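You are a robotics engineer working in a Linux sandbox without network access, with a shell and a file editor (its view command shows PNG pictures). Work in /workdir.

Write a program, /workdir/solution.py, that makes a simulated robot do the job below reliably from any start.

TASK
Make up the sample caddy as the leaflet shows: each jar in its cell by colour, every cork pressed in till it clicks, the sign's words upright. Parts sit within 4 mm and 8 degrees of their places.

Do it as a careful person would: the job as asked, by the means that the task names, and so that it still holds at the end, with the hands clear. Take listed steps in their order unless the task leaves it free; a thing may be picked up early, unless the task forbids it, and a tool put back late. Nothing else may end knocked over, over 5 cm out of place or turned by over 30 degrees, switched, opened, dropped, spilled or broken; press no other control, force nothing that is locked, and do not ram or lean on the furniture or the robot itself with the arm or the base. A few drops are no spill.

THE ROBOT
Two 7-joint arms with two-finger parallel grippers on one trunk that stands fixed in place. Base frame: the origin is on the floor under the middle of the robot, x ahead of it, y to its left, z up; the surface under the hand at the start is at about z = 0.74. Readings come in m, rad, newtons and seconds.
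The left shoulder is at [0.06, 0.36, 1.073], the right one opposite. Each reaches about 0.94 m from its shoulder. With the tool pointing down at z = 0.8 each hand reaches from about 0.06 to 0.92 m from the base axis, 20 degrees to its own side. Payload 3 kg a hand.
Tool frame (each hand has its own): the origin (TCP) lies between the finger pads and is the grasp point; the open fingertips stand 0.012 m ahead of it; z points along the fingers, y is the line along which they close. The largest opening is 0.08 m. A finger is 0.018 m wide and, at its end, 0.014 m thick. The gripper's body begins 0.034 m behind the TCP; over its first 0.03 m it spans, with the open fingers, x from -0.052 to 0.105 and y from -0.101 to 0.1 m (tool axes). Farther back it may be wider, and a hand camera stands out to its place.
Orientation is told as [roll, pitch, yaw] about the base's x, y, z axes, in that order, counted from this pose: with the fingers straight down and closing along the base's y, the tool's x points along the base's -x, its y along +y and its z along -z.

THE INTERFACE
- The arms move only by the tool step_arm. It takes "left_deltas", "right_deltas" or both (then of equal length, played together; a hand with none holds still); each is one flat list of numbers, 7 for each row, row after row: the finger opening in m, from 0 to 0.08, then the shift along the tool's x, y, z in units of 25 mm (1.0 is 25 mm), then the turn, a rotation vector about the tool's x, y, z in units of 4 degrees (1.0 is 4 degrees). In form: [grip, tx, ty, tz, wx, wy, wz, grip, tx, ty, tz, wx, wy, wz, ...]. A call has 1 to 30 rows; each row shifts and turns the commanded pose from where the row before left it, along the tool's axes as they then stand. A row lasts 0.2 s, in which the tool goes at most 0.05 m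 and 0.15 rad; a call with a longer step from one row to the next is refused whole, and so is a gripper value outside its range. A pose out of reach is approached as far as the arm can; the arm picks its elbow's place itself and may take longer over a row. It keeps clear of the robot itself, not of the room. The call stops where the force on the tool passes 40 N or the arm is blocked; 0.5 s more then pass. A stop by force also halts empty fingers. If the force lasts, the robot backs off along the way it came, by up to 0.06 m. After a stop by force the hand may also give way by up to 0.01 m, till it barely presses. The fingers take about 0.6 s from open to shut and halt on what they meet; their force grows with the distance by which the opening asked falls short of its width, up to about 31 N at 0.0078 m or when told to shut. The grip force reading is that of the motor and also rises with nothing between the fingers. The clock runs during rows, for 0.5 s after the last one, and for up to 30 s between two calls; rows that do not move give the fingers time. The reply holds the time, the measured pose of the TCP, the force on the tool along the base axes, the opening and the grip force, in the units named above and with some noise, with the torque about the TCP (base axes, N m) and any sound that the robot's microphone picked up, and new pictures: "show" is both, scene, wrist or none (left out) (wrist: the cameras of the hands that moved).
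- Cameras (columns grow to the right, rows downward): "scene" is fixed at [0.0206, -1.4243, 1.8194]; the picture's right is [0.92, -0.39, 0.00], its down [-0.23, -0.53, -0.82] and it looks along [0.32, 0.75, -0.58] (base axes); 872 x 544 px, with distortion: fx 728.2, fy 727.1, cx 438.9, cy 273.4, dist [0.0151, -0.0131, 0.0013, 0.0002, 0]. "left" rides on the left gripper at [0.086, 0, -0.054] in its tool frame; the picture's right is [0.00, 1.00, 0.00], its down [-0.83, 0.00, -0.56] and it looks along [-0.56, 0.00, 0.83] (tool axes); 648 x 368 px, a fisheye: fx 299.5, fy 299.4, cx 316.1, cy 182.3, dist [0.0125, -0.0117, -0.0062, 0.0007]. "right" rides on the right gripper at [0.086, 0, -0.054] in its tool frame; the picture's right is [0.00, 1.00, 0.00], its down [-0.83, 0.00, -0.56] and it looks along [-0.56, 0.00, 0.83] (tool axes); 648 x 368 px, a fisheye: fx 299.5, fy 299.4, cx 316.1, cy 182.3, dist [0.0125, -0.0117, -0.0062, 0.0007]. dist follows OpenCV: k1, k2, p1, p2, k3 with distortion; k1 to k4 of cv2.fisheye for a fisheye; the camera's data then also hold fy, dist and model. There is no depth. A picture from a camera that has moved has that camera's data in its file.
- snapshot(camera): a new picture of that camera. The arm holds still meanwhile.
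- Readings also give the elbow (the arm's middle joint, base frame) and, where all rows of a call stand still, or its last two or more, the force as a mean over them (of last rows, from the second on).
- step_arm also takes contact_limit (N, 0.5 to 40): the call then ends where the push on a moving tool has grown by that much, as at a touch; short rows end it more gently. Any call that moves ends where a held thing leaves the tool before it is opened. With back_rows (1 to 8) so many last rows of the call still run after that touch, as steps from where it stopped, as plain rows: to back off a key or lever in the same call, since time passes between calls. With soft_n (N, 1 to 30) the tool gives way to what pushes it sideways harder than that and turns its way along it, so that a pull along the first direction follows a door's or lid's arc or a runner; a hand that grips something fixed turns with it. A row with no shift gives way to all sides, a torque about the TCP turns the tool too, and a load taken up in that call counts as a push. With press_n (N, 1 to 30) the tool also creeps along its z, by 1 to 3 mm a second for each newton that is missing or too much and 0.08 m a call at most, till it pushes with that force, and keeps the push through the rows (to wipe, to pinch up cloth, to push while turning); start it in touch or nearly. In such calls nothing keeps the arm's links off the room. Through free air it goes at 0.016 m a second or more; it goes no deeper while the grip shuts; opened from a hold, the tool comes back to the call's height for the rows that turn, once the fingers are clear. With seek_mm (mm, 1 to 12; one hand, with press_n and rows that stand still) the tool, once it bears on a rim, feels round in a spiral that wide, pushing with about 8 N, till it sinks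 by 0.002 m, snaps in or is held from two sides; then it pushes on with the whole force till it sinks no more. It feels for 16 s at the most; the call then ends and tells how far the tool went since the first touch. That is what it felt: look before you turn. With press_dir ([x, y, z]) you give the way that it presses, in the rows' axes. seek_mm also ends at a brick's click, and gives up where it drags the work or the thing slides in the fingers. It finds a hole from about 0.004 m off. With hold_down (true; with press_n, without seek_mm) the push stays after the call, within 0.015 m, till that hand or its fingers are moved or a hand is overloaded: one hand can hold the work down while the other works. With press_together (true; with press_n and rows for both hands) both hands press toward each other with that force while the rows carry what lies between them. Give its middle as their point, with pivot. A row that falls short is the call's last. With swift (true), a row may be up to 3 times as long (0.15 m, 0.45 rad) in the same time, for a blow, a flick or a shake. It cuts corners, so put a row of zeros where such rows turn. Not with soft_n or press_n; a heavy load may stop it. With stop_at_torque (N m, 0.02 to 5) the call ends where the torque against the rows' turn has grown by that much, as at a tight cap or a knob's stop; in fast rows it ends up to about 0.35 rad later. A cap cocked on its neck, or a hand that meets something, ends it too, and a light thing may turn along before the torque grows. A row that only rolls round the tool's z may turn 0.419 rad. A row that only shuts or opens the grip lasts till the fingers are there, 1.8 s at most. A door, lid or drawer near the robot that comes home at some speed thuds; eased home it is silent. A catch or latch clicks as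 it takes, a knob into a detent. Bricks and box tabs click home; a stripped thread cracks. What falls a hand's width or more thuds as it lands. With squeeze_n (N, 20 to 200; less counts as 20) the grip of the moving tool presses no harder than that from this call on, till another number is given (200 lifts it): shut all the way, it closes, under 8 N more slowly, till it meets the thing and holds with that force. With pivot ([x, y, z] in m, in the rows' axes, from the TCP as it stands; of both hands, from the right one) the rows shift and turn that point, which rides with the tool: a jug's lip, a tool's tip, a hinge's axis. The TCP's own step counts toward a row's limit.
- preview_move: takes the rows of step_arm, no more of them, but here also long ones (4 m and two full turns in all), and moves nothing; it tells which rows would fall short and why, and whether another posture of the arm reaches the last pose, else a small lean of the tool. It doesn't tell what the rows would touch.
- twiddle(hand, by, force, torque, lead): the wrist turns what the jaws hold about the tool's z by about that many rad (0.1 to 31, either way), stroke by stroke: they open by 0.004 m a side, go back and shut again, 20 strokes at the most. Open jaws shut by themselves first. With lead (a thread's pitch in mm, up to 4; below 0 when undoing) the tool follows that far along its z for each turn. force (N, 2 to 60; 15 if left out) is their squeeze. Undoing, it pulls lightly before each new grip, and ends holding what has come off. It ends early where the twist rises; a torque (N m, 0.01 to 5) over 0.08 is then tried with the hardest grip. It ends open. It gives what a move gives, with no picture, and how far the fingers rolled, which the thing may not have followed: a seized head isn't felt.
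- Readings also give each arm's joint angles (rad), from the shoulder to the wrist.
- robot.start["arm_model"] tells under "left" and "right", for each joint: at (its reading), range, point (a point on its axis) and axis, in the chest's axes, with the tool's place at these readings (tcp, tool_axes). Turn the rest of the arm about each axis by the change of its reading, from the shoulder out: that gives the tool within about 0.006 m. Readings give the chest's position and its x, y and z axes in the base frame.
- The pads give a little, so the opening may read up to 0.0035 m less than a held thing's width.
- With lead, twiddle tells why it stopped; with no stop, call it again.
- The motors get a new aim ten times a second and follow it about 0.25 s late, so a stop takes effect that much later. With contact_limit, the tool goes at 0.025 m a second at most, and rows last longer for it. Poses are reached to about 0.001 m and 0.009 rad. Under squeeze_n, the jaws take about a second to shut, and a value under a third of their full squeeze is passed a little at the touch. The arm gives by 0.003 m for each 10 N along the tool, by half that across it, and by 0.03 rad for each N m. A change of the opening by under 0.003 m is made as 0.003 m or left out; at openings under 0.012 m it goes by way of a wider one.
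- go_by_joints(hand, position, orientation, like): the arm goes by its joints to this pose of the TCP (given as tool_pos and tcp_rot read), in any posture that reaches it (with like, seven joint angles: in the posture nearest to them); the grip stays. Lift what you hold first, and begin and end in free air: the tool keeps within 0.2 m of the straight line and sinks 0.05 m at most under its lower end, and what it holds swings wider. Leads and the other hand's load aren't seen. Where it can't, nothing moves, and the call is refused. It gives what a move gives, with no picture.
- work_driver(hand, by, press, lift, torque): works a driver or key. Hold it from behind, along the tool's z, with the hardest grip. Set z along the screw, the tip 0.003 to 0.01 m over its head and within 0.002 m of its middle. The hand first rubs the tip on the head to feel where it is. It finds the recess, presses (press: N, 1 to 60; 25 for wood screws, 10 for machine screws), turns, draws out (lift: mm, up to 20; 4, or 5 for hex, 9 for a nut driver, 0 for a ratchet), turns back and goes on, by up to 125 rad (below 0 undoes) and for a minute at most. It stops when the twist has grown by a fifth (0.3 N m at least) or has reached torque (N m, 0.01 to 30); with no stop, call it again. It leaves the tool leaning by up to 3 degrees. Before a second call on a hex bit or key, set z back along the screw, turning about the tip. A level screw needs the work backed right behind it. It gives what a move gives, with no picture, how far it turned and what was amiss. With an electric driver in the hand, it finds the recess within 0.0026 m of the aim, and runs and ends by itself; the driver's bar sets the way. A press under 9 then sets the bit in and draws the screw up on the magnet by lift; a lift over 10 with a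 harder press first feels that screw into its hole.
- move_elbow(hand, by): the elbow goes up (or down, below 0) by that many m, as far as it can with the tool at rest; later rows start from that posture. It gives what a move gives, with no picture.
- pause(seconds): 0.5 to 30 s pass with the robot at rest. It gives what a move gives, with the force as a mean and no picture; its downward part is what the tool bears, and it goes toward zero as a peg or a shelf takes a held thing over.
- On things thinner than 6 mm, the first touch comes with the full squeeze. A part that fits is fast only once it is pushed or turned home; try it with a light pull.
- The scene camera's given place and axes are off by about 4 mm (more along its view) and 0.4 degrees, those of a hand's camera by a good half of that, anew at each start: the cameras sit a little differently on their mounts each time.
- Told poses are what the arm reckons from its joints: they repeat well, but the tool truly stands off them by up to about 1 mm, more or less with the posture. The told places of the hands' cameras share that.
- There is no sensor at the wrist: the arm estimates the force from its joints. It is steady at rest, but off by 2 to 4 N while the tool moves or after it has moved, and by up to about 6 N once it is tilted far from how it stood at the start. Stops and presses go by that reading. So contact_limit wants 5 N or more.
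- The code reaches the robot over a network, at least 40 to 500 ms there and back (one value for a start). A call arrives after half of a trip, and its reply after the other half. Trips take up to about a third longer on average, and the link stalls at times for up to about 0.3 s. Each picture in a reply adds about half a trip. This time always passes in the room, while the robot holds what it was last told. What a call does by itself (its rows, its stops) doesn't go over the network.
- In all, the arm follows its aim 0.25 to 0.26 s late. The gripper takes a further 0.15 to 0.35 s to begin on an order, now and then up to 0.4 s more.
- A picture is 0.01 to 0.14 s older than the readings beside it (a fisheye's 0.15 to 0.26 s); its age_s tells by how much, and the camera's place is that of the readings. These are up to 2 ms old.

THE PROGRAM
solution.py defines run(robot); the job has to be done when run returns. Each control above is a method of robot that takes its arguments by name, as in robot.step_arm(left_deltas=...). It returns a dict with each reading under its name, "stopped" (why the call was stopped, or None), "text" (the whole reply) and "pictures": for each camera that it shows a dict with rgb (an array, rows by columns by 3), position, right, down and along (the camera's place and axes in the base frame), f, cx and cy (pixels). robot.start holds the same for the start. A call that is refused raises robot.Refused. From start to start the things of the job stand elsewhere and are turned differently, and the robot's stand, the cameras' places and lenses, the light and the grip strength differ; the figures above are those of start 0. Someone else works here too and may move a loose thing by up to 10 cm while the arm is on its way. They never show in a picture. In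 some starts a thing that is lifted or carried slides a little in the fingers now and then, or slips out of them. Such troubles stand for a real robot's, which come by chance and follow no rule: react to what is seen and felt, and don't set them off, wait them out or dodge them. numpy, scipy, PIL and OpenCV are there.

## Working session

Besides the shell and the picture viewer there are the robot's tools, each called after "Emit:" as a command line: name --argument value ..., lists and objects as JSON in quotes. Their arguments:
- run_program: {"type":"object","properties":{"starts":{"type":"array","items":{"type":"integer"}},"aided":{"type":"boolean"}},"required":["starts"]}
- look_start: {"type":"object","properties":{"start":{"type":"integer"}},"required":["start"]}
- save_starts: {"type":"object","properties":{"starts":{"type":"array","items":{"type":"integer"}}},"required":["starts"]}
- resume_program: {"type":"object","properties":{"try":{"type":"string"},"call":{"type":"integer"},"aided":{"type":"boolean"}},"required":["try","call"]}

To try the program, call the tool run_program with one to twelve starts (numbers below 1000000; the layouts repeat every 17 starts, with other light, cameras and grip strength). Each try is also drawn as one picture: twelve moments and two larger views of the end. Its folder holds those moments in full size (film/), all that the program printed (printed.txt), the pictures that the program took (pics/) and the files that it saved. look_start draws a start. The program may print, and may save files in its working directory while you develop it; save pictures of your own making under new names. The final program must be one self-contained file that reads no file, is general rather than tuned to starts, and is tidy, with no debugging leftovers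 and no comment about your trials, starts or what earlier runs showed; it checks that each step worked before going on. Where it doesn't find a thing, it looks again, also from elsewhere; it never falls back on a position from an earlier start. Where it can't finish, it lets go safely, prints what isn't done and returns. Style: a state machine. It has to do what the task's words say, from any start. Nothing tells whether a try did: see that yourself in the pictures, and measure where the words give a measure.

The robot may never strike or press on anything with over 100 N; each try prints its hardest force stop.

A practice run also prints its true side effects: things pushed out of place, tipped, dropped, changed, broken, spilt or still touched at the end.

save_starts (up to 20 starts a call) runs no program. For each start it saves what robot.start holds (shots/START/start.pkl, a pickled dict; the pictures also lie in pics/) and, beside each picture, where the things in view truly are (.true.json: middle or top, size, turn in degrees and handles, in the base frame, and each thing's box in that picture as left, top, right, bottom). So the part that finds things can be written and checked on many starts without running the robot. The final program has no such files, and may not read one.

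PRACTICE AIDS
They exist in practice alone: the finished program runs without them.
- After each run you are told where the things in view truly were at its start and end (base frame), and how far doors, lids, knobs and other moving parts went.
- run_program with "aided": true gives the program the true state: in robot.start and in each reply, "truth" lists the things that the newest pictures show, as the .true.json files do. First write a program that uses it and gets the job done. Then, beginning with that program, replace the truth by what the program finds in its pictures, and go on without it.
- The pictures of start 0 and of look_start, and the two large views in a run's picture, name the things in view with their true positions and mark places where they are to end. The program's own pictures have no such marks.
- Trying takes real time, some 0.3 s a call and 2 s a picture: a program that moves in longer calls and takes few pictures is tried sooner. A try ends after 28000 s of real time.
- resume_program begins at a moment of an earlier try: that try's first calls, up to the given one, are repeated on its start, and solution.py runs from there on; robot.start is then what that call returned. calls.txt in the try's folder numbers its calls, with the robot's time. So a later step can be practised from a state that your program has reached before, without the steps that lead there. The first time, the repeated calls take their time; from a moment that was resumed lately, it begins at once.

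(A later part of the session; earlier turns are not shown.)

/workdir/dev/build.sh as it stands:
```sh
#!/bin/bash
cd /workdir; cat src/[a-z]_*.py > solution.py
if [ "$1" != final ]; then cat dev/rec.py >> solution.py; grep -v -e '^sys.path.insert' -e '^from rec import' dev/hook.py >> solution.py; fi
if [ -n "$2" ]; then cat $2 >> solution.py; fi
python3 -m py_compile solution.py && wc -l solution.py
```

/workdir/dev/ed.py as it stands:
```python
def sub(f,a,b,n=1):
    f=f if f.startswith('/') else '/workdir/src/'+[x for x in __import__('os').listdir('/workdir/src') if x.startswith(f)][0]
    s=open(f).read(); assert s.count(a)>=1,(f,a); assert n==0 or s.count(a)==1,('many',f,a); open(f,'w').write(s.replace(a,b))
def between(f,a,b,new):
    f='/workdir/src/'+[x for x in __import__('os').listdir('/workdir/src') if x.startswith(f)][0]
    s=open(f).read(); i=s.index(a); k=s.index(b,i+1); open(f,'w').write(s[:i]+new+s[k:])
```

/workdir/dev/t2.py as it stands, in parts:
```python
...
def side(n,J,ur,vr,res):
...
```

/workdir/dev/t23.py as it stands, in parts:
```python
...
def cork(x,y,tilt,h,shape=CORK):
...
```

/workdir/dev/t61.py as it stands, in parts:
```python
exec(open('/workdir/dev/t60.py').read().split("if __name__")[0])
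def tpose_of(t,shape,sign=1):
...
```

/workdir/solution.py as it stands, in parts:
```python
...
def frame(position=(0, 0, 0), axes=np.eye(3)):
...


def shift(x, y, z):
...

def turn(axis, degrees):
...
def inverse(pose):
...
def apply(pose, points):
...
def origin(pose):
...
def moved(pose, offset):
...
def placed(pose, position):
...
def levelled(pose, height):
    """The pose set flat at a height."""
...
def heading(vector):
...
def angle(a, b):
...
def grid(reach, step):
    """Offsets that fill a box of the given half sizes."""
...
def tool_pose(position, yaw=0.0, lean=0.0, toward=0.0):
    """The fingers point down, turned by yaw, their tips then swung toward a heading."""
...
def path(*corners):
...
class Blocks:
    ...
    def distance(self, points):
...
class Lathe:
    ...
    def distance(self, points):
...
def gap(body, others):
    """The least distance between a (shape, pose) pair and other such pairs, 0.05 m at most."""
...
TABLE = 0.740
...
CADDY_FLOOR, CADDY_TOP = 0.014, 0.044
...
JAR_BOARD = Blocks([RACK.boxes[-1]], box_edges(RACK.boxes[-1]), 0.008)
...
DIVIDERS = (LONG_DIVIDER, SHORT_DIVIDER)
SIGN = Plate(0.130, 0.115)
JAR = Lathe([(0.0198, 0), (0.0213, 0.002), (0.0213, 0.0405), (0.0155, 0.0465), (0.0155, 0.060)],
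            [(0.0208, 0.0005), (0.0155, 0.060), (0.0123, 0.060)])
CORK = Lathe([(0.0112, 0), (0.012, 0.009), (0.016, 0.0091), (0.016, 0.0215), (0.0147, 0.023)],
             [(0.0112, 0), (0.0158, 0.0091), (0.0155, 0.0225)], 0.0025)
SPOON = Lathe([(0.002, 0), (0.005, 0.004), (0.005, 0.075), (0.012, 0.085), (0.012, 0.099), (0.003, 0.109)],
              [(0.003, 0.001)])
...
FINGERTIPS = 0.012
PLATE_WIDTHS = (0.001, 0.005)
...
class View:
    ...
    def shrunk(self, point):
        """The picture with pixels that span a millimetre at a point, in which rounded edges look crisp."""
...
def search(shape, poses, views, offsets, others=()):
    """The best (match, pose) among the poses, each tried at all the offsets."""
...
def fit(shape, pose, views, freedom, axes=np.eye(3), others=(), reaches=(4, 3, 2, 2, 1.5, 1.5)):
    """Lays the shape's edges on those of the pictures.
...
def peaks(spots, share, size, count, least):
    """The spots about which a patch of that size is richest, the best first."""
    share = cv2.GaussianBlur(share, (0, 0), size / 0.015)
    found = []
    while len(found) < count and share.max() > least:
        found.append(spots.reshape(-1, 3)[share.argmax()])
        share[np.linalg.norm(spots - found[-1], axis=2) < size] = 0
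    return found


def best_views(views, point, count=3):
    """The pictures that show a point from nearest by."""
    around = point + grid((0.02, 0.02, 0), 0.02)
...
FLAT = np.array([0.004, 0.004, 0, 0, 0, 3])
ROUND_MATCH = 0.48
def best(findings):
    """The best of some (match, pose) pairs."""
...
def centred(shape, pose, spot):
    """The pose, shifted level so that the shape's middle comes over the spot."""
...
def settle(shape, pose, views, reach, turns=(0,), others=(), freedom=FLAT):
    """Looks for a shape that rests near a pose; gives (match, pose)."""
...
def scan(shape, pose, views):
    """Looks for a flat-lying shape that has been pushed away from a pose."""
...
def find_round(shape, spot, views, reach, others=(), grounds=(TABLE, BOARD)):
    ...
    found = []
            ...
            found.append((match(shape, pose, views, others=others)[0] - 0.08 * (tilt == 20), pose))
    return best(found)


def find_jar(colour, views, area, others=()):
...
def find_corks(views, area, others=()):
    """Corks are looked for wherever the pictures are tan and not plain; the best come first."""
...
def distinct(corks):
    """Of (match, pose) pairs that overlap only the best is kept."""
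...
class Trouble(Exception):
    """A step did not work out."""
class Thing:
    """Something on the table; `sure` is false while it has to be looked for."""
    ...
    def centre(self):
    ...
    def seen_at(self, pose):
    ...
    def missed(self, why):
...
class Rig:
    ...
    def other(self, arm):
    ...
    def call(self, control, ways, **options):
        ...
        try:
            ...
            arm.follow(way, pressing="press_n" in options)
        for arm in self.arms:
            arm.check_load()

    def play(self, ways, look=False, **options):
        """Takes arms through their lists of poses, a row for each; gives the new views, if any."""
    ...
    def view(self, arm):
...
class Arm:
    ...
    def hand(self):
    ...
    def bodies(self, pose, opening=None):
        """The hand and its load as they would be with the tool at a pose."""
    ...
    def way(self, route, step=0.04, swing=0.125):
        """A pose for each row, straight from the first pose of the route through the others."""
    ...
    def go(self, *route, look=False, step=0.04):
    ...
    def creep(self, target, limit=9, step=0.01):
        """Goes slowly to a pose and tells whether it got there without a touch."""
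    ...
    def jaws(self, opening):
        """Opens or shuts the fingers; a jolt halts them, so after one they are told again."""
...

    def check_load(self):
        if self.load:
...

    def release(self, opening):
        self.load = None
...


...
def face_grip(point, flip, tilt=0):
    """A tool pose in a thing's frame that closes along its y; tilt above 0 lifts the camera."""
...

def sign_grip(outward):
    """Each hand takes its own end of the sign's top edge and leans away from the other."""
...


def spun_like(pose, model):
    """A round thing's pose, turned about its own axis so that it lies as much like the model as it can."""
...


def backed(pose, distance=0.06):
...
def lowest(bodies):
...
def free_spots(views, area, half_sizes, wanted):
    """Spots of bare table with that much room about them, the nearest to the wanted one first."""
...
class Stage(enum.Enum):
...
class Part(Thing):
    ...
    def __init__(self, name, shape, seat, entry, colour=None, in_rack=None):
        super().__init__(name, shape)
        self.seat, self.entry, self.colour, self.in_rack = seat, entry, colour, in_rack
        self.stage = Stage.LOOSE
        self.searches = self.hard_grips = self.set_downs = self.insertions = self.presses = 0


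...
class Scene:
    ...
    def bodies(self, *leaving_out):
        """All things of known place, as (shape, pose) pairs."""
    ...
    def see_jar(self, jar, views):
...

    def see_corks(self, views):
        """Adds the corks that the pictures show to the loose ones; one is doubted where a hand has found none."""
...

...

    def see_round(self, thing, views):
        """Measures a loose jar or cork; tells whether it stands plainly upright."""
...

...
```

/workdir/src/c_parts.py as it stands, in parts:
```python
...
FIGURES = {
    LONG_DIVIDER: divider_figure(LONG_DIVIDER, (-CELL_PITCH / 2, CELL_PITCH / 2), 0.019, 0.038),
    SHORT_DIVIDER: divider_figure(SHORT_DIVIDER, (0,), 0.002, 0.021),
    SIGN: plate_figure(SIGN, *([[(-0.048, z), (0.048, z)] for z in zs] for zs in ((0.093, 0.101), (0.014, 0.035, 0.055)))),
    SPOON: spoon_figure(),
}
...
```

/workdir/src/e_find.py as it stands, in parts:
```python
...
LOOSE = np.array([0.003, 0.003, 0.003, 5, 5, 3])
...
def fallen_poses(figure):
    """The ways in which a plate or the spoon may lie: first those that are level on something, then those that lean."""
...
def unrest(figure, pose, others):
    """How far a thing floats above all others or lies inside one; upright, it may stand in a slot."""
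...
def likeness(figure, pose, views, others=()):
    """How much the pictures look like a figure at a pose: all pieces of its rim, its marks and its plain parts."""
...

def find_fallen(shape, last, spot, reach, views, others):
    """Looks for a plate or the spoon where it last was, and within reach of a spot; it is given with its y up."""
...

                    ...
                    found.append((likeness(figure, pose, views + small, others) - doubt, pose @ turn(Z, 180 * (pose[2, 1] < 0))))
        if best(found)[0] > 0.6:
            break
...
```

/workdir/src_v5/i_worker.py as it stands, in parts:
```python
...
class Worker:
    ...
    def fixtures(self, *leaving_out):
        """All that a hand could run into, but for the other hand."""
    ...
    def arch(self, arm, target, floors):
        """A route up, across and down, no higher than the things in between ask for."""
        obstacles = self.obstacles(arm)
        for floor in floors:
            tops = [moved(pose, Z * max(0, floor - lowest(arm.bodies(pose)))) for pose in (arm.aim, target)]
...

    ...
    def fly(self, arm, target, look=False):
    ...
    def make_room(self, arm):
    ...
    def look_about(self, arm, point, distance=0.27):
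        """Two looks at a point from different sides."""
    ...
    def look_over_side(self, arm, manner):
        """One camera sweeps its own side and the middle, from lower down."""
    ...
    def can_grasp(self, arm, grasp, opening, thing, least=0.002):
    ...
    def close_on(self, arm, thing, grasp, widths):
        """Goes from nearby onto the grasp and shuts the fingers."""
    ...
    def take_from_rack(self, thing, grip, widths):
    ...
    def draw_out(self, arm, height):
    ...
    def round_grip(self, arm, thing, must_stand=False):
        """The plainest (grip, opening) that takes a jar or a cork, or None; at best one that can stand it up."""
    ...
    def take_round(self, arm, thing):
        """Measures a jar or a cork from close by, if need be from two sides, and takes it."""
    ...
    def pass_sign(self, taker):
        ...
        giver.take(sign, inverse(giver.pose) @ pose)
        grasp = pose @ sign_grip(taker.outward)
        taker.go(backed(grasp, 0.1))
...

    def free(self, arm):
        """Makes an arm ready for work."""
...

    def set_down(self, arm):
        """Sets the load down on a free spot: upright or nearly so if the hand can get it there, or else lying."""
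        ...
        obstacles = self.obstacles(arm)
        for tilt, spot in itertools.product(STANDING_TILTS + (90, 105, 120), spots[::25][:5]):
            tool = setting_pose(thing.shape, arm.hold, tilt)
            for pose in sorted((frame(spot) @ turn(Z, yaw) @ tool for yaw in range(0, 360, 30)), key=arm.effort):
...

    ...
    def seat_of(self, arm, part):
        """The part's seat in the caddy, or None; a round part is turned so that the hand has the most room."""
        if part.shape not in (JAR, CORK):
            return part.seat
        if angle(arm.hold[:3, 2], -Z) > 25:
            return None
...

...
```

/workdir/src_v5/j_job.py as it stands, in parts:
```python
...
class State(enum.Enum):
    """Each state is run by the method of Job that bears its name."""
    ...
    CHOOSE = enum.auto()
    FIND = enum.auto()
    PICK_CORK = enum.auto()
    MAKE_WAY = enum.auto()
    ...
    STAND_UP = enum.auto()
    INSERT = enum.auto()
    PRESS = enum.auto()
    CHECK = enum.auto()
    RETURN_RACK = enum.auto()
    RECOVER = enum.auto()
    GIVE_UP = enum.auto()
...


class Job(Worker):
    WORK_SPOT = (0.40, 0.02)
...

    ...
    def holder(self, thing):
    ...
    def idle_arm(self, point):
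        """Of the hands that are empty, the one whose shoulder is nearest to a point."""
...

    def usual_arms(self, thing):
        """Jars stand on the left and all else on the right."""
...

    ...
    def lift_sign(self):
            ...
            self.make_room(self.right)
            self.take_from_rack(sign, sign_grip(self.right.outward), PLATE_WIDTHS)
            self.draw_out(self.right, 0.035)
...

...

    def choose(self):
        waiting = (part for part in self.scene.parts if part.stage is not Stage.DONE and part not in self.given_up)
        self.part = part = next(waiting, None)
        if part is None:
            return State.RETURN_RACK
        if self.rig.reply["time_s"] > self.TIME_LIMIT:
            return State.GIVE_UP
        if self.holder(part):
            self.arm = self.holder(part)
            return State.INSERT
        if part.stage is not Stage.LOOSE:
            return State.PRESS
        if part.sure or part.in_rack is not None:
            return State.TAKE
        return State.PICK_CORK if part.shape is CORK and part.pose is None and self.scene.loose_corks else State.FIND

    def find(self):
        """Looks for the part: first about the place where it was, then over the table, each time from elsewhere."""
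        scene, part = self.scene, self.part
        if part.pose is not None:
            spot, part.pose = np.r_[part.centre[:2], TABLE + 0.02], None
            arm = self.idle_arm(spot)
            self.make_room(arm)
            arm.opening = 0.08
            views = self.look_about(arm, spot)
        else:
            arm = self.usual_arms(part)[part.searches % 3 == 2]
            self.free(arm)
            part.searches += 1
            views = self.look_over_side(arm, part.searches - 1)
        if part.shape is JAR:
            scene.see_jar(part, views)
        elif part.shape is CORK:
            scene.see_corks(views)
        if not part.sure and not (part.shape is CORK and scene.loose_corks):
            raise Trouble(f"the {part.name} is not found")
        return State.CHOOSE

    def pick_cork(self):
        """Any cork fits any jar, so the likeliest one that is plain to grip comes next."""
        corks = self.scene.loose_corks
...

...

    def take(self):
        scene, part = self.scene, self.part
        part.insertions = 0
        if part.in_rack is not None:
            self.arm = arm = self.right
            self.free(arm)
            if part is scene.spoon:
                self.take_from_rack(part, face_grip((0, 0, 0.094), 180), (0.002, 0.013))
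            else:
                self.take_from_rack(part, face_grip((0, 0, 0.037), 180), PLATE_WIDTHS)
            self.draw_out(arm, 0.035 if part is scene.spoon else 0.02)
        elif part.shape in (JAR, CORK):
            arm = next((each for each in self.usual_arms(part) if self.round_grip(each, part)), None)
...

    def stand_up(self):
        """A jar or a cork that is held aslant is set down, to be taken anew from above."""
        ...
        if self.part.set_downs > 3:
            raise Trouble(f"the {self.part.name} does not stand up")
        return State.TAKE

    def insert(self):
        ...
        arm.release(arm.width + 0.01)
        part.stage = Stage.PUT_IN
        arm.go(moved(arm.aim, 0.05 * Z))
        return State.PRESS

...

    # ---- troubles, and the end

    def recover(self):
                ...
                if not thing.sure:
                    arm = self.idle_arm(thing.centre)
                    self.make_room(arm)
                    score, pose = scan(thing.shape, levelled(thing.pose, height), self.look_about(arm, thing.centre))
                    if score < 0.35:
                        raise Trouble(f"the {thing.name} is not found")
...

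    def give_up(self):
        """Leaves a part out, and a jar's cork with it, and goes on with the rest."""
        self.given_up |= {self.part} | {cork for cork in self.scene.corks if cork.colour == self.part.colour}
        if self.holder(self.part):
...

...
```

```bash
cd /workdir; git status 2>/dev/null | head -1; mv src/j_job.py src/k_job.py; cat > src/j_retriever.py <<'E'
# ------------------------------------------------------------------ taking up what has fallen

# How far from upright a hand may lean, and so a plate, when that is taken by its top edge.
SLANT = 48

# The tool's pose over a lying spoon's bed, from which the hand can stand it up.
SPOON_SLANT = tool_pose((0, -0.0135, 0.0148), -90, 45, 90)


def bed(part):
    """The level frame on the ground under a fallen part's middle; the part's top points along its -y."""
    return shift(*part.centre[:2], lowest([(FIGURES[part.shape], part.pose)])) @ turn(Z, heading(part.pose[:3, 0]))


def pinches(shape):
    """Tool poses over its bed that take a lying divider by its long edges or the spoon by its handle, and the width."""
    if shape is SPOON:
        return [tool_pose((0, y, FINGERTIPS), yaw) for y in (-0.005, 0.02) for yaw in (90, -90)], 0.010
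    return [tool_pose((x, 0, FINGERTIPS), yaw) for x in (0, 0.02, -0.02, 0.04, -0.04) for yaw in (0, 180)], shape.height


class Retriever(Worker):
    """The skills that get a fallen plate or the spoon back into a hand."""

    def can_touch(self, arm, part, pose, width):
        return self.can_grasp(arm, moved(pose, 0.005 * Z), width + 0.012, part)

    def touch(self, arm, pose):
        """Comes down on a pose, and stops at the first touch."""
        self.fly(arm, moved(pose, 0.014 * Z))
        arm.creep(moved(pose, -0.003 * Z), 7, 0.0015)

    def grip_fallen(self, arm, part, hold, widths):
        """Shuts the fingers on a part, or else lets go of it again."""
        opening = arm.opening
        arm.jaws(0.0)
        if not widths[0] < arm.width < widths[1]:
            arm.jaws(opening)
            arm.go(backed(arm.aim))
            self.scene.empty_spots.append(part.centre)
            raise part.missed("did not come between the fingers")
        arm.take(part, hold)

    def pinch(self, arm, part, grip, width):
        grasp, arm.opening = bed(part) @ grip, width + 0.012
        self.touch(arm, grasp)
        self.grip_fallen(arm, part, inverse(grasp) @ part.pose, (width - 0.005, width + 0.003))

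    def take_fallen(self, arm, part):
        """Takes a part so that it can be put in, if it lies well for that; tells whether it does."""
        rise = angle(part.pose[:3, 2], Z) - SLANT
        if part.shape is SPOON and rise > 0:
            if not self.can_touch(arm, part, bed(part) @ SPOON_SLANT, 0.014):
                return False
            self.pinch(arm, part, SPOON_SLANT, 0.010)
            return True
        for aside, flip in itertools.product((0, 0.025, -0.025), (0, 180)):
            grip = turn(Z, flip) @ shift(aside * (part.shape in DIVIDERS), 0, 0) @ usual_grip(part.shape, arm.outward)
            if self.scoop(arm, part, grip, rise) if rise > 8 else self.take_standing(arm, part, grip):
                arm.take(part, arm.hold @ turn(Z, flip))
                return True
        return False

    def take_standing(self, arm, part, grip):
        if not self.can_grasp(arm, part.pose @ grip, 0.024, part):
            return False
        arm.opening = 0.024
        self.fly(arm, backed(part.pose @ grip))
        self.close_on(arm, part, part.pose @ grip, (0.001, 0.013))
        return True

    def scoop(self, arm, part, grip, rise):
        """Gets a finger under a plate's free top edge, and lifts that as the fingers shut."""
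        top, raised, opening = (0, 0, part.shape.height), part.pose @ turn(X, -rise), 0.05

        def tool(degrees, below):
            edge = apply(part.pose @ turn(X, -degrees), top) - apply(raised, top)
            return moved(raised @ grip, edge + raised[:3, 1] * (opening / 2 - 0.0015 - below))

        under = tool(0, 0.003)
        if not self.can_grasp(arm, under, opening, part, 0.001):
            return False
        arm.opening = opening
        self.fly(arm, backed(under))
        arm.go(backed(under, 0.025))
        if not arm.creep(under):
            raise part.missed("has no room for a finger under it")
        arm.go(tool(max(0, rise - math.degrees(0.35 * opening / part.shape.height)), 0), step=0.01)
        self.grip_fallen(arm, part, inverse(grip), PLATE_WIDTHS)
        return True

    def carry(self, arm, part, beds):
        """Lays a divider or the spoon on one of the beds; tells whether there was a way to."""
        grips, width = pinches(part.shape)
        grips = [grip for grip in grips if self.can_touch(arm, part, bed(part) @ grip, width)]
        for there, grip in ((there, grip) for there in (beds if grips else ()) for grip in grips):
            if self.can_touch(arm, part, there @ grip, width):
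                self.pinch(arm, part, grip, width)
                self.touch(arm, there @ grip)
                arm.release(width + 0.012)
                arm.go(moved(arm.aim, 0.05 * Z))
                return True
        return False

    def slide(self, arm, part, routes):
        """Drags a plate under the fingertips along the first free one of some routes of beds; tells whether there was one."""
        here, figure, obstacles = bed(part), FIGURES[part.shape], self.fixtures(part)
        least = min(0, gap((figure, moved(part.pose, 0.001 * Z)), obstacles)) - 0.002
        for route, yaw in ((route, yaw) for route in routes for yaw in (90, -90)):
            grip = tool_pose((0, 0, part.centre[2] - origin(here)[2] + FINGERTIPS), yaw)
            tools = [levelled(each, origin(here)[2]) @ grip for each in (here, *route)]
            lying = inverse(tools[0]) @ moved(part.pose, 0.001 * Z)
            if (all(gap((figure, pose @ lying), obstacles) > least for pose in arm.way(tools, 0.01))
                    and all(self.can_touch(arm, part, pose, 0.04) for pose in tools)):
                arm.opening = 0.052
                self.touch(arm, tools[0])
                lift = origin(arm.aim) - origin(tools[0])
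                self.rig.play({arm: [arm.aim] * 4 + arm.way([moved(pose, lift) for pose in tools], 0.01, 0.06)}, press_n=8)
                arm.aim = placed(arm.aim, origin(arm.pose))
                part.pose = arm.pose @ lying
                arm.go(moved(arm.aim, 0.05 * Z))
                return True
        return False

    def walls(self):
        """Frames at the foot of the caddy's ends and back, with their y pointing away from it."""
        return [self.scene.caddy.pose @ turn(Z, yaw) @ shift(0, out, 0) for yaw, out in ((90, 0.098), (-90, 0.098), (0, 0.065))]

    def lifting_arc(self, arm, wall):
        """The way on which the fingers' sides raise the sign from a wall's foot until it leans on it, or None."""
        corners = [(SIGN.height + 0.025) * Y] + [
            (SIGN.height - 0.003 - 0.00005 * degrees) * turn(X, degrees)[:3, 1] for degrees in (0, 5, 12, 25, 40, 55, 70, 85, 94)]
        for yaw in (-90, 90):
            arc = [wall @ frame(corner) @ turn(X, 3) @ tool_pose((0, 0.009, FINGERTIPS), yaw) for corner in corners]
            if all(self.can_touch(arm, self.scene.sign, pose, 0.048) for pose in arc):
                return arc
        return None
E
cat > /tmp/p.py <<'E'
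import sys; sys.path.insert(0,'/workdir/dev')
from ed import *
open('/workdir/src/j_retriever.py','a').write('\n\n')
between('g_','def sign_grip','def spun_like','''def usual_grip(shape, outward):
    """The grip on the top of a plate or the spoon; each hand takes its own end of the sign and leans away from the other."""
    if shape is SIGN:
        return face_grip((-0.03 * outward, 0, SIGN.height - 0.008), 90 - 90 * outward, -30)
    return face_grip((0, 0, 0.094 if shape is SPOON else 0.037), 180)


''')
sub('i_','sign_grip(taker.outward)','usual_grip(SIGN, taker.outward)')
sub('k_','sign_grip(self.right.outward)','usual_grip(SIGN, self.right.outward)')
# find
between('e_','def find_fallen','        if best(found)[0] > 0.6','''def find_fallen(shape, likely, spot, reach, views, others):
    """Looks for a plate or the spoon at some likely poses and within reach of a spot; gives (likeness, pose) pairs."""
    def alike(pose, other):
        return np.linalg.norm(apply(pose, figure.skin) - apply(other, figure.skin), axis=1).max() < 0.008

    figure, found = FIGURES[shape], []
    small, offsets = [view.shrunk(spot, 0.002) for view in views], grid((0.033, 0.033, 0), 0.003)
    for poses, doubt in zip(fallen_poses(figure), (0.0, 0.1)):
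        rough = [search(figure, [centred(figure, pose, spot + tile)], small, offsets)
                 for tile in grid((reach - 0.033, reach - 0.033, 0), 0.066) for pose in poses]
        rough = [pose for score, pose in rough if score > 0.25 and unrest(figure, pose, others) < 0.009]
        kept = [(pose, -0.1) for pose in likely]
        for pose in sorted(rough, key=lambda pose: -likeness(figure, pose, small)):
            if len(kept) < 20 and not any(alike(pose, other) for other, _ in kept):
                kept.append((pose, doubt))
        for pose, against in kept:
            pose = settle(figure, pose, small, 0.012, (-4, -2, 0, 2, 4), others)[1]
            loose = fit(figure, fit(figure, pose, small, LOOSE, others=others), views, LOOSE / 2, others=others)
            for pose, extra in ((fit(figure, pose, views, FLAT / 2, others=others), 0.0), (loose, 0.05)):
                extra += 40 * max(0, unrest(figure, pose, others) - 0.003)
                found.append((likeness(figure, pose, views + small, others) - against - extra, pose))
''')
sub('e_','''            break
    return best(found)
''','''            break
    return found


''')
# scene
sub('h_','self.seat, self.entry, self.colour, self.in_rack = seat, entry, colour, in_rack','self.seat, self.entry, self.colour = seat, entry, colour\n        self.rack_seat = self.in_rack = in_rack')
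sub('h_','self.set_downs = self.insertions','self.set_downs = self.shifts = self.insertions')
between('h_','    def see_corks','    def see_round','''    def doubt(self, shape, pose):
        """A finding counts for less where a hand has already found nothing."""
        return 0.08 * sum(np.linalg.norm(apply(pose, shape.centre) - spot) < 0.02 for spot in self.empty_spots)

    def see_corks(self, views):
        """Adds the corks that the pictures show to the loose ones."""
        found = distinct((score - self.doubt(CORK, pose), pose) for score, pose in find_corks(views, self.area, self.bodies()))
        self.loose_corks += [Thing("cork", CORK, pose) for score, pose in found if score > ROUND_MATCH]

    def see_fallen(self, part, views, spot, reach):
        """Finds a plate or the spoon about a spot, and turns its frame so that its y points upward."""
        shape, others = part.shape, self.bodies(part) + [(JAR_BOARD, pose) for pose in self.boards]
        twins = [apply(pose, shape.centre) for other, pose in others if other is shape]
        likely = [part.pose] if part.sure else [self.rack.pose @ part.rack_seat, self.caddy.pose @ part.seat]
        score, pose = best((score - self.doubt(shape, pose), pose)
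                           for score, pose in find_fallen(shape, likely, spot, reach, views, others)
                           if all(np.linalg.norm(apply(pose, shape.centre) - twin) > 0.01 for twin in twins))
        if score < 0.55:
            raise part.missed("is not found")
        part.seen_at(pose @ turn(Z, 180 * (pose[2, 1] < 0)))

''')
# arm
sub('f_','''        for arm in self.arms:
            arm.check_load()
''','''        for arm in self.arms:
            if (lost := arm.lost_load()) and arm in ways:
                raise Trouble(f"the {lost.name} has slipped out of the fingers")
''')
between('f_','    def check_load','    def release','''    def lost_load(self):
        """Keeps track of the load, and gives it if it has left the fingers."""
        load = self.load
        if load:
            load.pose = self.pose @ self.hold
            if self.width < 0.4 * self.held_width:
                self.load, load.sure = None, False
        return None if self.load else load

''')
# worker
between('i_','    def set_down','        obstacles = self.obstacles(arm)\n        for tilt','''    def spare_spots(self, arm, thing, room):
        """A few spots of bare table for a thing, on the arm's side."""
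        spots = free_spots(self.scene.overview, (0.32, 0.66, -0.55, 0.55), (room, room), (0.45, 0.27 * arm.outward))
        for shape, pose in self.scene.bodies(thing):
            spots = spots[shape.distance(apply(inverse(pose), spots)) > room + 0.025]
        return spots[::25][:5]

    def set_down(self, arm):
        """Sets the load down on a free spot: upright or nearly so if the hand can get it there, or else lying."""
        thing = arm.load
''')
sub('i_','spots[::25][:5]):\n            tool','self.spare_spots(arm, thing, 0.035)):\n            tool')
sub('i_','''        if part.shape not in (JAR, CORK):
            return part.seat
''','''        if part.shape is SPOON and abs(arm.hold[1, 0]) > 0.7:
            seats = [part.seat @ turn(Z, spin) for spin in (0, 180, 20, -20, 160, -160, 45, -45, 135, -135, 90, -90)]
            return next((seat for seat in seats if self.can_grasp(
                arm, self.scene.caddy.pose @ seat @ inverse(arm.hold), 0.02, part, 0.0)), None)
        if part.shape not in (JAR, CORK):
            return part.seat
''')
# job
sub('k_','class Job(Worker)','class Job(Retriever)')
sub('k_','''    INSERT = enum.auto()
''','''    INSERT = enum.auto()
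''')
sub('k_','''    RETURN_RACK = enum.auto()
''','''    FIND_FALLEN = enum.auto()
    RETRIEVE = enum.auto()
    LAY_OUT = enum.auto()
    TIP_UP = enum.auto()
    DRAG = enum.auto()
    RETURN_RACK = enum.auto()
''')
between('k_','    def choose','    def pick_cork','''    def choose(self):
        """The next part in the leaflet's order has its turn, but a sign that has fallen is first got out of the way."""
        scene = self.scene
        waiting = [part for part in scene.parts if part.stage is not Stage.DONE and part not in self.given_up]
        if not waiting:
            self.part = None
            return State.RETURN_RACK
        empty_handed = not any(arm.load for arm in self.rig.arms)
        self.part = part = scene.sign if empty_handed and scene.sign in waiting else waiting[0]
        if self.rig.reply["time_s"] > self.TIME_LIMIT:
            return State.GIVE_UP
        if self.holder(part):
            self.arm = self.holder(part)
            return State.INSERT
        if part.stage is not Stage.LOOSE:
            return State.PRESS
        if part.in_rack is not None:
            return State.UNRACK
        if part.shape not in (JAR, CORK):
            return State.RETRIEVE if part.sure else State.FIND_FALLEN
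        if part.sure:
            return State.TAKE
        return State.PICK_CORK if part.shape is CORK and part.pose is None and scene.loose_corks else State.FIND

    def unrack(self):
        part, self.arm = self.part, self.right
        part.insertions = 0
        self.free(self.arm)
        spoon = part.shape is SPOON
        self.take_from_rack(part, usual_grip(part.shape, self.arm.outward), (0.002, 0.013) if spoon else PLATE_WIDTHS)
        self.draw_out(self.arm, 0.035 if spoon else 0.02)
        return State.INSERT

    def find(self):
        """Looks for a jar or a cork: first about the place where it was, then over the table, each time from elsewhere."""
        scene, part = self.scene, self.part
        if part.pose is not None:
            spot, part.pose = np.r_[part.centre[:2], TABLE + 0.02], None
            views = self.look_for(spot)
        else:
            arm = self.usual_arms(part)[part.searches % 3 == 2]
            self.free(arm)
            part.searches += 1
            views = self.look_over_side(arm, part.searches - 1)
        if part.shape is JAR:
            scene.see_jar(part, views)
        else:
            scene.see_corks(views)
        if not part.sure and not (part.shape is CORK and scene.loose_corks):
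            raise Trouble(f"the {part.name} is not found")
        return State.CHOOSE

''')
sub('k_','''    FIND = enum.auto()
''','''    UNRACK = enum.auto()
    FIND = enum.auto()
''')
sub('k_','''    def usual_arms''','''    def look_for(self, spot):
        """Two looks at a spot, by an empty hand."""
        arm = self.idle_arm(spot)
        self.make_room(arm)
        arm.opening = 0.08
        return self.look_about(arm, spot)

    def usual_arms''')
between('k_','    def take(self)','    def stand_up','''    def take(self):
        part = self.part
        part.insertions = 0
        arm = next((each for each in self.usual_arms(part) if self.round_grip(each, part)), None)
        if arm is None:
            return State.MAKE_WAY
        self.arm = arm
        self.free(arm)
        self.take_round(arm, part)
        return State.STAND_UP if angle(part.pose[:3, 2], Z) > 12 else State.INSERT

''')
sub('k_','''    # ---- troubles, and the end
''','''    # ---- a plate or the spoon that has fallen

    def find_fallen(self):
        """Looks about the place where the part was lost, then all round that."""
        part = self.part
        spot = np.r_[part.centre[:2], TABLE + 0.02] + 0.13 * (part.searches > 0) * turn(Z, 137 * part.searches)[:3, 0]
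        part.searches += 1
        self.scene.see_fallen(part, self.look_for(spot), spot, 0.1)
        part.searches = 0
        return State.RETRIEVE

    def retrieve(self):
        """Measures the part from close by, and takes it if it lies well for that."""
        scene, part = self.scene, self.part
        self.arm = arm = self.idle_arm(part.centre) if part is scene.sign else self.right
        self.free(arm)
        arm.opening = 0.08
        scene.see_fallen(part, self.look_about(arm, part.centre, 0.2), part.centre, 0.033)
        if self.take_fallen(arm, part):
            part.shifts, part.insertions = 0, int(part.shape in DIVIDERS)
            self.draw_out(arm, 0.035)
            return State.CHOOSE
        part.shifts += 1
        if part.shifts > self.PATIENCE:
            raise Trouble(f"the {part.name} offers no grip")
        return State.TIP_UP if part is scene.sign else State.LAY_OUT

    def lay_out(self):
        """Lays a divider on the caddy's end with its top edge jutting out, or the spoon where a hand has room."""
        arm, part = self.arm, self.part
        if part.shape is SPOON:
            beds = (frame(spot) @ turn(Z, yaw) for spot in self.spare_spots(arm, part, 0.055) for yaw in range(-90, 270, 30))
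            beds = (each for each in beds if self.can_touch(arm, part, each @ SPOON_SLANT, 0.03))
        else:
            beds = [self.scene.caddy.pose @ shift(0.094, y, CADDY_TOP) @ turn(Z, 90) for y in (0.012, 0, -0.012)]
        return State.RETRIEVE if self.carry(arm, part, beds) else State.DRAG

    def tip_up(self):
        """Stands the sign up against the caddy, if it lies with its foot at a wall."""
        arm, sign = self.arm, self.part
        for wall in self.walls():
            foot = inverse(wall) @ sign.pose
            along, out, up = origin(foot)
            if abs(along) < 0.025 and -0.01 < out < 0.025 and up < 0.01 and angle(foot[:3, 2], Y) < 12:
                wall = wall @ shift(along, 0, 0)
                if arc := self.lifting_arc(arm, wall):
                    break
        else:
            return State.DRAG
        arm.opening = 0.06
        self.touch(arm, moved(arc[0], wall[:3, 1] * (out - 0.012)))
        lift = (origin(arm.aim) - origin(arc[0])) * Z
        arm.go(*[moved(pose, lift) for pose in arc[1:]], step=0.004)
        arm.go(moved(arm.aim, 0.015 * wall[:3, 1]), moved(arm.aim, 0.015 * wall[:3, 1] + 0.05 * Z), step=0.01)
        sign.pose = wall @ shift(0, 0.002, 0) @ turn(X, 6)
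        return State.RETRIEVE

    def drag(self):
        """Drags the sign to a wall of the caddy; where that cannot be done, any plate is dragged toward more room."""
        arm, part = self.arm, self.part
        here, routes = bed(part), []
        for wall in self.walls() * (part.shape is SIGN):
            if self.lifting_arc(arm, wall):
                before, goal = (wall @ shift(0, SIGN.height / 2 + out, 0) @ turn(Z, 180) for out in (0.04, 0.008))
                corner = origin(here) * (1, 0, 1) + origin(before) * Y
                routes += [[*detour, before, goal] for detour in ([], [placed(before, corner)], [placed(here, corner)])]
        routes.sort(key=lambda route: np.linalg.norm(origin(route[-1]) - origin(here)))
        nudges = [moved(here, far * turn(Z, toward)[:3, 0]) for far in (0.05, 0.09, 0.13)
                  for toward in (180, 135, 225, 90, 270)]
        nudges.sort(key=lambda there: -min(0.02, gap((FIGURES[part.shape], there @ shift(0, 0, 0.021) @ inverse(here) @ part.pose), self.fixtures(part))))
        if not self.slide(arm, part, routes + [[there] for there in nudges]):
            raise part.missed("cannot be moved")
        return State.RETRIEVE

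    # ---- troubles, and the end
''')
sub('k_','''                    arm = self.idle_arm(thing.centre)
                    self.make_room(arm)
                    score, pose = scan(thing.shape, levelled(thing.pose, height), self.look_about(arm, thing.centre))
''','''                    score, pose = scan(thing.shape, levelled(thing.pose, height), self.look_for(thing.centre))
''')
sub('k_','self.given_up |= {self.part} | {cork for cork in self.scene.corks if cork.colour == self.part.colour}','self.given_up |= {self.part} | {cork for cork in self.scene.corks if cork.colour == self.part.colour}')
E
python3 /tmp/p.py; sed -n '/def set_down/,/def can_right/p' src/i_worker.py; bash dev/build.sh final; python3 -m pyflakes solution.py
```

```text
    def set_down(self, arm):
        """Sets the load down on a free spot: upright or nearly so if the hand can get it there, or else lying."""
        thing = arm.load
        obstacles = self.obstacles(arm)
        for tilt, spot in itertools.product(STANDING_TILTS + (90, 105, 120), self.spare_spots(arm, thing, 0.035)):
            tool = setting_pose(thing.shape, arm.hold, tilt)
            for pose in sorted((frame(spot) @ turn(Z, yaw) @ tool for yaw in range(0, 360, 30)), key=arm.effort):
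                if (arm.reaches(pose, backed(pose)) and gap(arm.bodies(pose, arm.width + 0.012)[0], obstacles) > 0.003
                        and arm.fits(pose, obstacles) and (tilt < 45 or self.can_right(arm, pose @ arm.hold))):
                    self.fly(arm, moved(pose, 0.015 * Z))
                    arm.creep(moved(pose, -0.001 * Z), 6)
                    arm.release(arm.width + 0.012)
                    arm.go(backed(arm.aim, 0.07))
                    thing.seen_at(frame(spot) if tilt < 45 else thing.pose)
                    return
        raise Trouble(f"there is no place to set the {thing.name} down")

    def can_right(self, arm, pose):
2481 solution.py
python3.13: No module named pyflakes
```

```bash
cd /workdir; cat dev/rec.py; tail -5 runs/019_start120/calls.txt; grep -c . runs/019_start120/calls.txt; grep -e DATA -e FORCED -e '==' runs/019_start120/log.txt | cut -c1-100; cat > /tmp/p.py <<'E'
import sys; sys.path.insert(0,'/workdir/dev')
from ed import *
between('k_','        nudges = [moved(here','        if not self.slide','''        nudges = [moved(here, far * turn(Z, toward)[:3, 0]) for far in (0.05, 0.09, 0.13) for toward in (180, 90, 270, 135, 225)]
        if part.shape in DIVIDERS:
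            nudges.sort(key=lambda there: not self.pinches(arm, part, there))
''')
sub('k_','''        return State.RETRIEVE if self.carry(arm, part, beds) else State.DRAG
''','''        if self.carry(arm, part, beds):
            return State.RETRIEVE
        if part.shape is SPOON:
            raise part.missed("offers no grip")
        return State.DRAG
''')
between('j_','def pinches','class Retriever','''def pinched_width(shape):
    return 0.010 if shape is SPOON else shape.height


''')
sub('j_','''    def touch(self''','''    def pinches(self, arm, part, there):
        """The tool's free poses over a bed that take a lying divider by its long edges, or the spoon by its handle."""
        if part.shape is SPOON:
            grips = [tool_pose((0, y, FINGERTIPS), yaw) for y in (-0.005, 0.02) for yaw in (90, -90)]
        else:
            grips = [tool_pose((x, 0, FINGERTIPS), yaw) for x in (0, 0.02, -0.02, 0.04, -0.04) for yaw in (0, 180)]
        return [grip for grip in grips if self.can_touch(arm, part, there @ grip, pinched_width(part.shape))]

    def touch(self''')
sub('j_','''    def pinch(self, arm, part, grip, width):
        grasp, arm.opening''','''    def pinch(self, arm, part, grip):
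        width = pinched_width(part.shape)
        grasp, arm.opening''')
sub('j_','SPOON_SLANT, 0.010)','SPOON_SLANT)')
sub('j_','''        grips, width = pinches(part.shape)
        grips = [grip for grip in grips if self.can_touch(arm, part, bed(part) @ grip, width)]
''','''        grips, width = self.pinches(arm, part, bed(part)), pinched_width(part.shape)
''')
sub('j_','self.pinch(arm, part, grip, width)','self.pinch(arm, part, grip)')
sub('k_','''        part.stage = Stage.PUT_IN
        arm.go(moved(arm.aim, 0.05 * Z))
''','''        part.stage = Stage.PUT_IN
        arm.go(backed(arm.aim, 0.05) if part is scene.spoon else moved(arm.aim, 0.05 * Z))
''')
sub('k_','''does not stand up")
        return State.TAKE''','''does not stand up")
        return State.CHOOSE''')
E
python3 /tmp/p.py; bash dev/build.sh final
```

```text
"""dev only: records replies so that a run can be replayed offline"""
import pickle, time, cv2, numpy as np
def pack(r):
    r=dict(r)
    if r.get('pictures'):
        r['pictures']={k:{**v,'rgb':cv2.imencode('.png',np.asarray(v['rgb']),[cv2.IMWRITE_PNG_COMPRESSION,1])[1]} for k,v in r['pictures'].items()}
    return r
def unpack(r):
    r=dict(r)
    if r.get('pictures'):
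        r['pictures']={k:{**v,'rgb':cv2.imdecode(v['rgb'],1)} for k,v in r['pictures'].items()}
    return r
class Rec:
    def __init__(s,robot,resume=None):
        s._old=[]; start=robot.start
        if resume:
            s._old=[l for l in load(resume[0]) if 'refused' not in l[2]][:resume[1]+1]; start=unpack(s._old[0][2])
        s._r=robot; s.start=start; s.Refused=robot.Refused; s._f=open('log.pkl','wb'); s.n=0; s.last=start; s.diverged=[]
        pickle.dump(('start',{},pack(start),time.time()),s._f); s._f.flush()
    def __getattr__(s,name):
        f=getattr(s._r,name)
        def call(**kw):
            if s.n+1<len(s._old):
                s.n+=1; l=s._old[s.n]; pickle.dump(l,s._f); s._old[s.n]=None
                for k,v in kw.items():
                    if k.endswith('deltas') and (len(v)!=len(l[1].get(k,[])) or np.abs(np.subtract(v,l[1][k])).max()>.02): s.diverged.append(s.n); print('diverged',s.n) if len(s.diverged)<3 else 0
                s.last=unpack(l[2]); return s.last
            try: r=f(**kw)
            except s.Refused as e:
                pickle.dump((name,kw,{'refused':str(e)},time.time()),s._f); s._f.flush(); raise
            s.n+=1; s.last=r
            pickle.dump((name,kw,pack(r),time.time()),s._f); s._f.flush()
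            return r
        return call
def load(run):
    out=[]
    with open(run+'/log.pkl','rb') as f:
        while True:
            try: out.append(pickle.load(f))
            except EOFError: return out
79 248.0 s step_arm
80 251.2 s step_arm
81 255.5 s step_arm
82 258.9 s step_arm
83 261.8 s step_arm
83
[  0   0.0 c0] == survey 
[  4  13.8 c10] == bring_caddy 
[ 14  52.0 c11] == calibrate 
[ 21  81.2 c13] == fetch_rack 
[ 21  81.2 c13] == lift_sign 
[ 27  98.8 c14] == take long divider
[ 42 133.6 c14] == insert long divider
[ 42 133.6 c15]   FORCED DROP long divider 10
[ 44 138.1 c15] == recover long divider
[ 47 150.0 c15] DATA long divider wide 46 47 spot [0.501 -0.008 0.760] {'name': 'long divider', 'cen
[ 49 158.6 c15] DATA long divider close 49 {'name': 'long divider', 'centre': [0.489, -0.019, 0.741]
[ 49 158.6 c15] == take first short divider
[ 55 174.0 c16] == insert first short divider
[ 55 174.0 c16]   FORCED DROP first short divider 3
[ 57 178.0 c16] == recover first short divider
[ 60 190.2 c16] DATA first short divider wide 59 60 spot [0.653 -0.093 0.760] {'name': 'short divide
[ 62 198.7 c16] DATA first short divider close 62 {'name': 'short divider', 'centre': [0.657, -0.107
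[ 62 198.7 c16] == take spoon
[ 68 214.2 c16] == insert spoon
[ 68 214.2 c17]   FORCED DROP spoon 12
[ 70 219.1 c17] == recover spoon
[ 73 230.9 c17] DATA spoon wide 72 73 spot [0.424 -0.081 0.760] {'name': 'sample spoon', 'centre': [
[ 75 239.5 c17] DATA spoon close 75 {'name': 'sample spoon', 'centre': [0.398, -0.128, 0.745], 'size
[ 75 239.5 c17]   FORCED DROP sign 1
[ 77 242.2 c17] == recover spoon
[ 81 255.5 c17] DATA sign wide 80 81 spot [0.472 0.369 0.760] {'name': 'header sign', 'centre': [0.3
[ 83 261.8 c17] DATA sign close 83 {'name': 'header sign', 'centre': [0.39, 0.388, 0.741], 'size': [
2490 solution.py
```

```bash
cd /workdir; ls; ls src dev runs | head -150; wc -l src/*.py; cat dev/build.sh
```

```text
__pycache__
data
dev
mont.py
pics
runs
shots
solution.py
src
src_v3
src_v4
src_v5
start0
v
dev:
D.pkl
__pycache__
armfit.py
base.py
build.sh
drop.py
ds.py
dump.py
dump2.py
ed.py
endcheck.py
fake.py
fresh.py
hook.py
kin.py
kin_stubs.py
lay.py
layouts.pkl
m1.py
p1.py
p2.py
p3.py
p4.py
p5.py
rec.py
resume.sh
sh.sh
show.sh
sumlog.py
t1.py
t10.py
t11.py
t12.py
t13.py
t14.py
t15.py
t16.py
t17.py
t18.py
t19.py
t2.py
t20.py
t21.py
t22.py
t23.py
t24.py
t25.py
t26.py
t27.py
t28.py
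t29.py
t3.py
t30.py
t31.py
t32.py
t33.py
t4.py
t40.py
t41.py
t42.py
t43.py
t44.py
t45.py
t46.py
t47.py
t5.py
t50.py
t51.py
t52.py
t53.py
t54.py
t55.py
t56.py
t57.py
t6.py
t60.py
t61.py
t62.py
t7.py
t8.py
t9.py
tools.py
vz.py
why.py
x2.py
x3.py
x4.py

runs:
002_start15
003_start15
004_start15
005_start9
006_start16
006_start9
007_start17
007_start18
007_start22
007_start27
008_start2
008_start3
009_start3
010_start3
011_start0
011_start11
011_start13
011_start16
011_start2
011_start4
011_start5
011_start9
012_start2
013_start1
013_start16
013_start2
013_start3
014_start34
014_start35
014_start38
014_start40
014_start41
014_start42
014_start44
014_start45
014_start46
014_start47
014_start48
014_start49
015_start51
015_start52
015_start55
015_start56
015_start57
015_start58
015_start60
015_start61
015_start62
015_start64
015_start65
015_start66
016_start64
017_start13
018_start102
018_start103
018_start106
018_start107
018_start108
018_start109
018_start110
   110 src/a_geom.py
   170 src/b_shapes.py
   132 src/c_parts.py
   244 src/d_vision.py
   214 src/e_find.py
   316 src/f_arm.py
   106 src/g_plan.py
   167 src/h_scene.py
   418 src/i_worker.py
   144 src/j_retriever.py
   469 src/k_job.py
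  2490 total
#!/bin/bash
cd /workdir; cat src/[a-z]_*.py > solution.py
if [ "$1" != final ]; then cat dev/rec.py >> solution.py; grep -v -e '^sys.path.insert' -e '^from rec import' dev/hook.py >> solution.py; fi
if [ -n "$2" ]; then cat $2 >> solution.py; fi
python3 -m py_compile solution.py && wc -l solution.py
```

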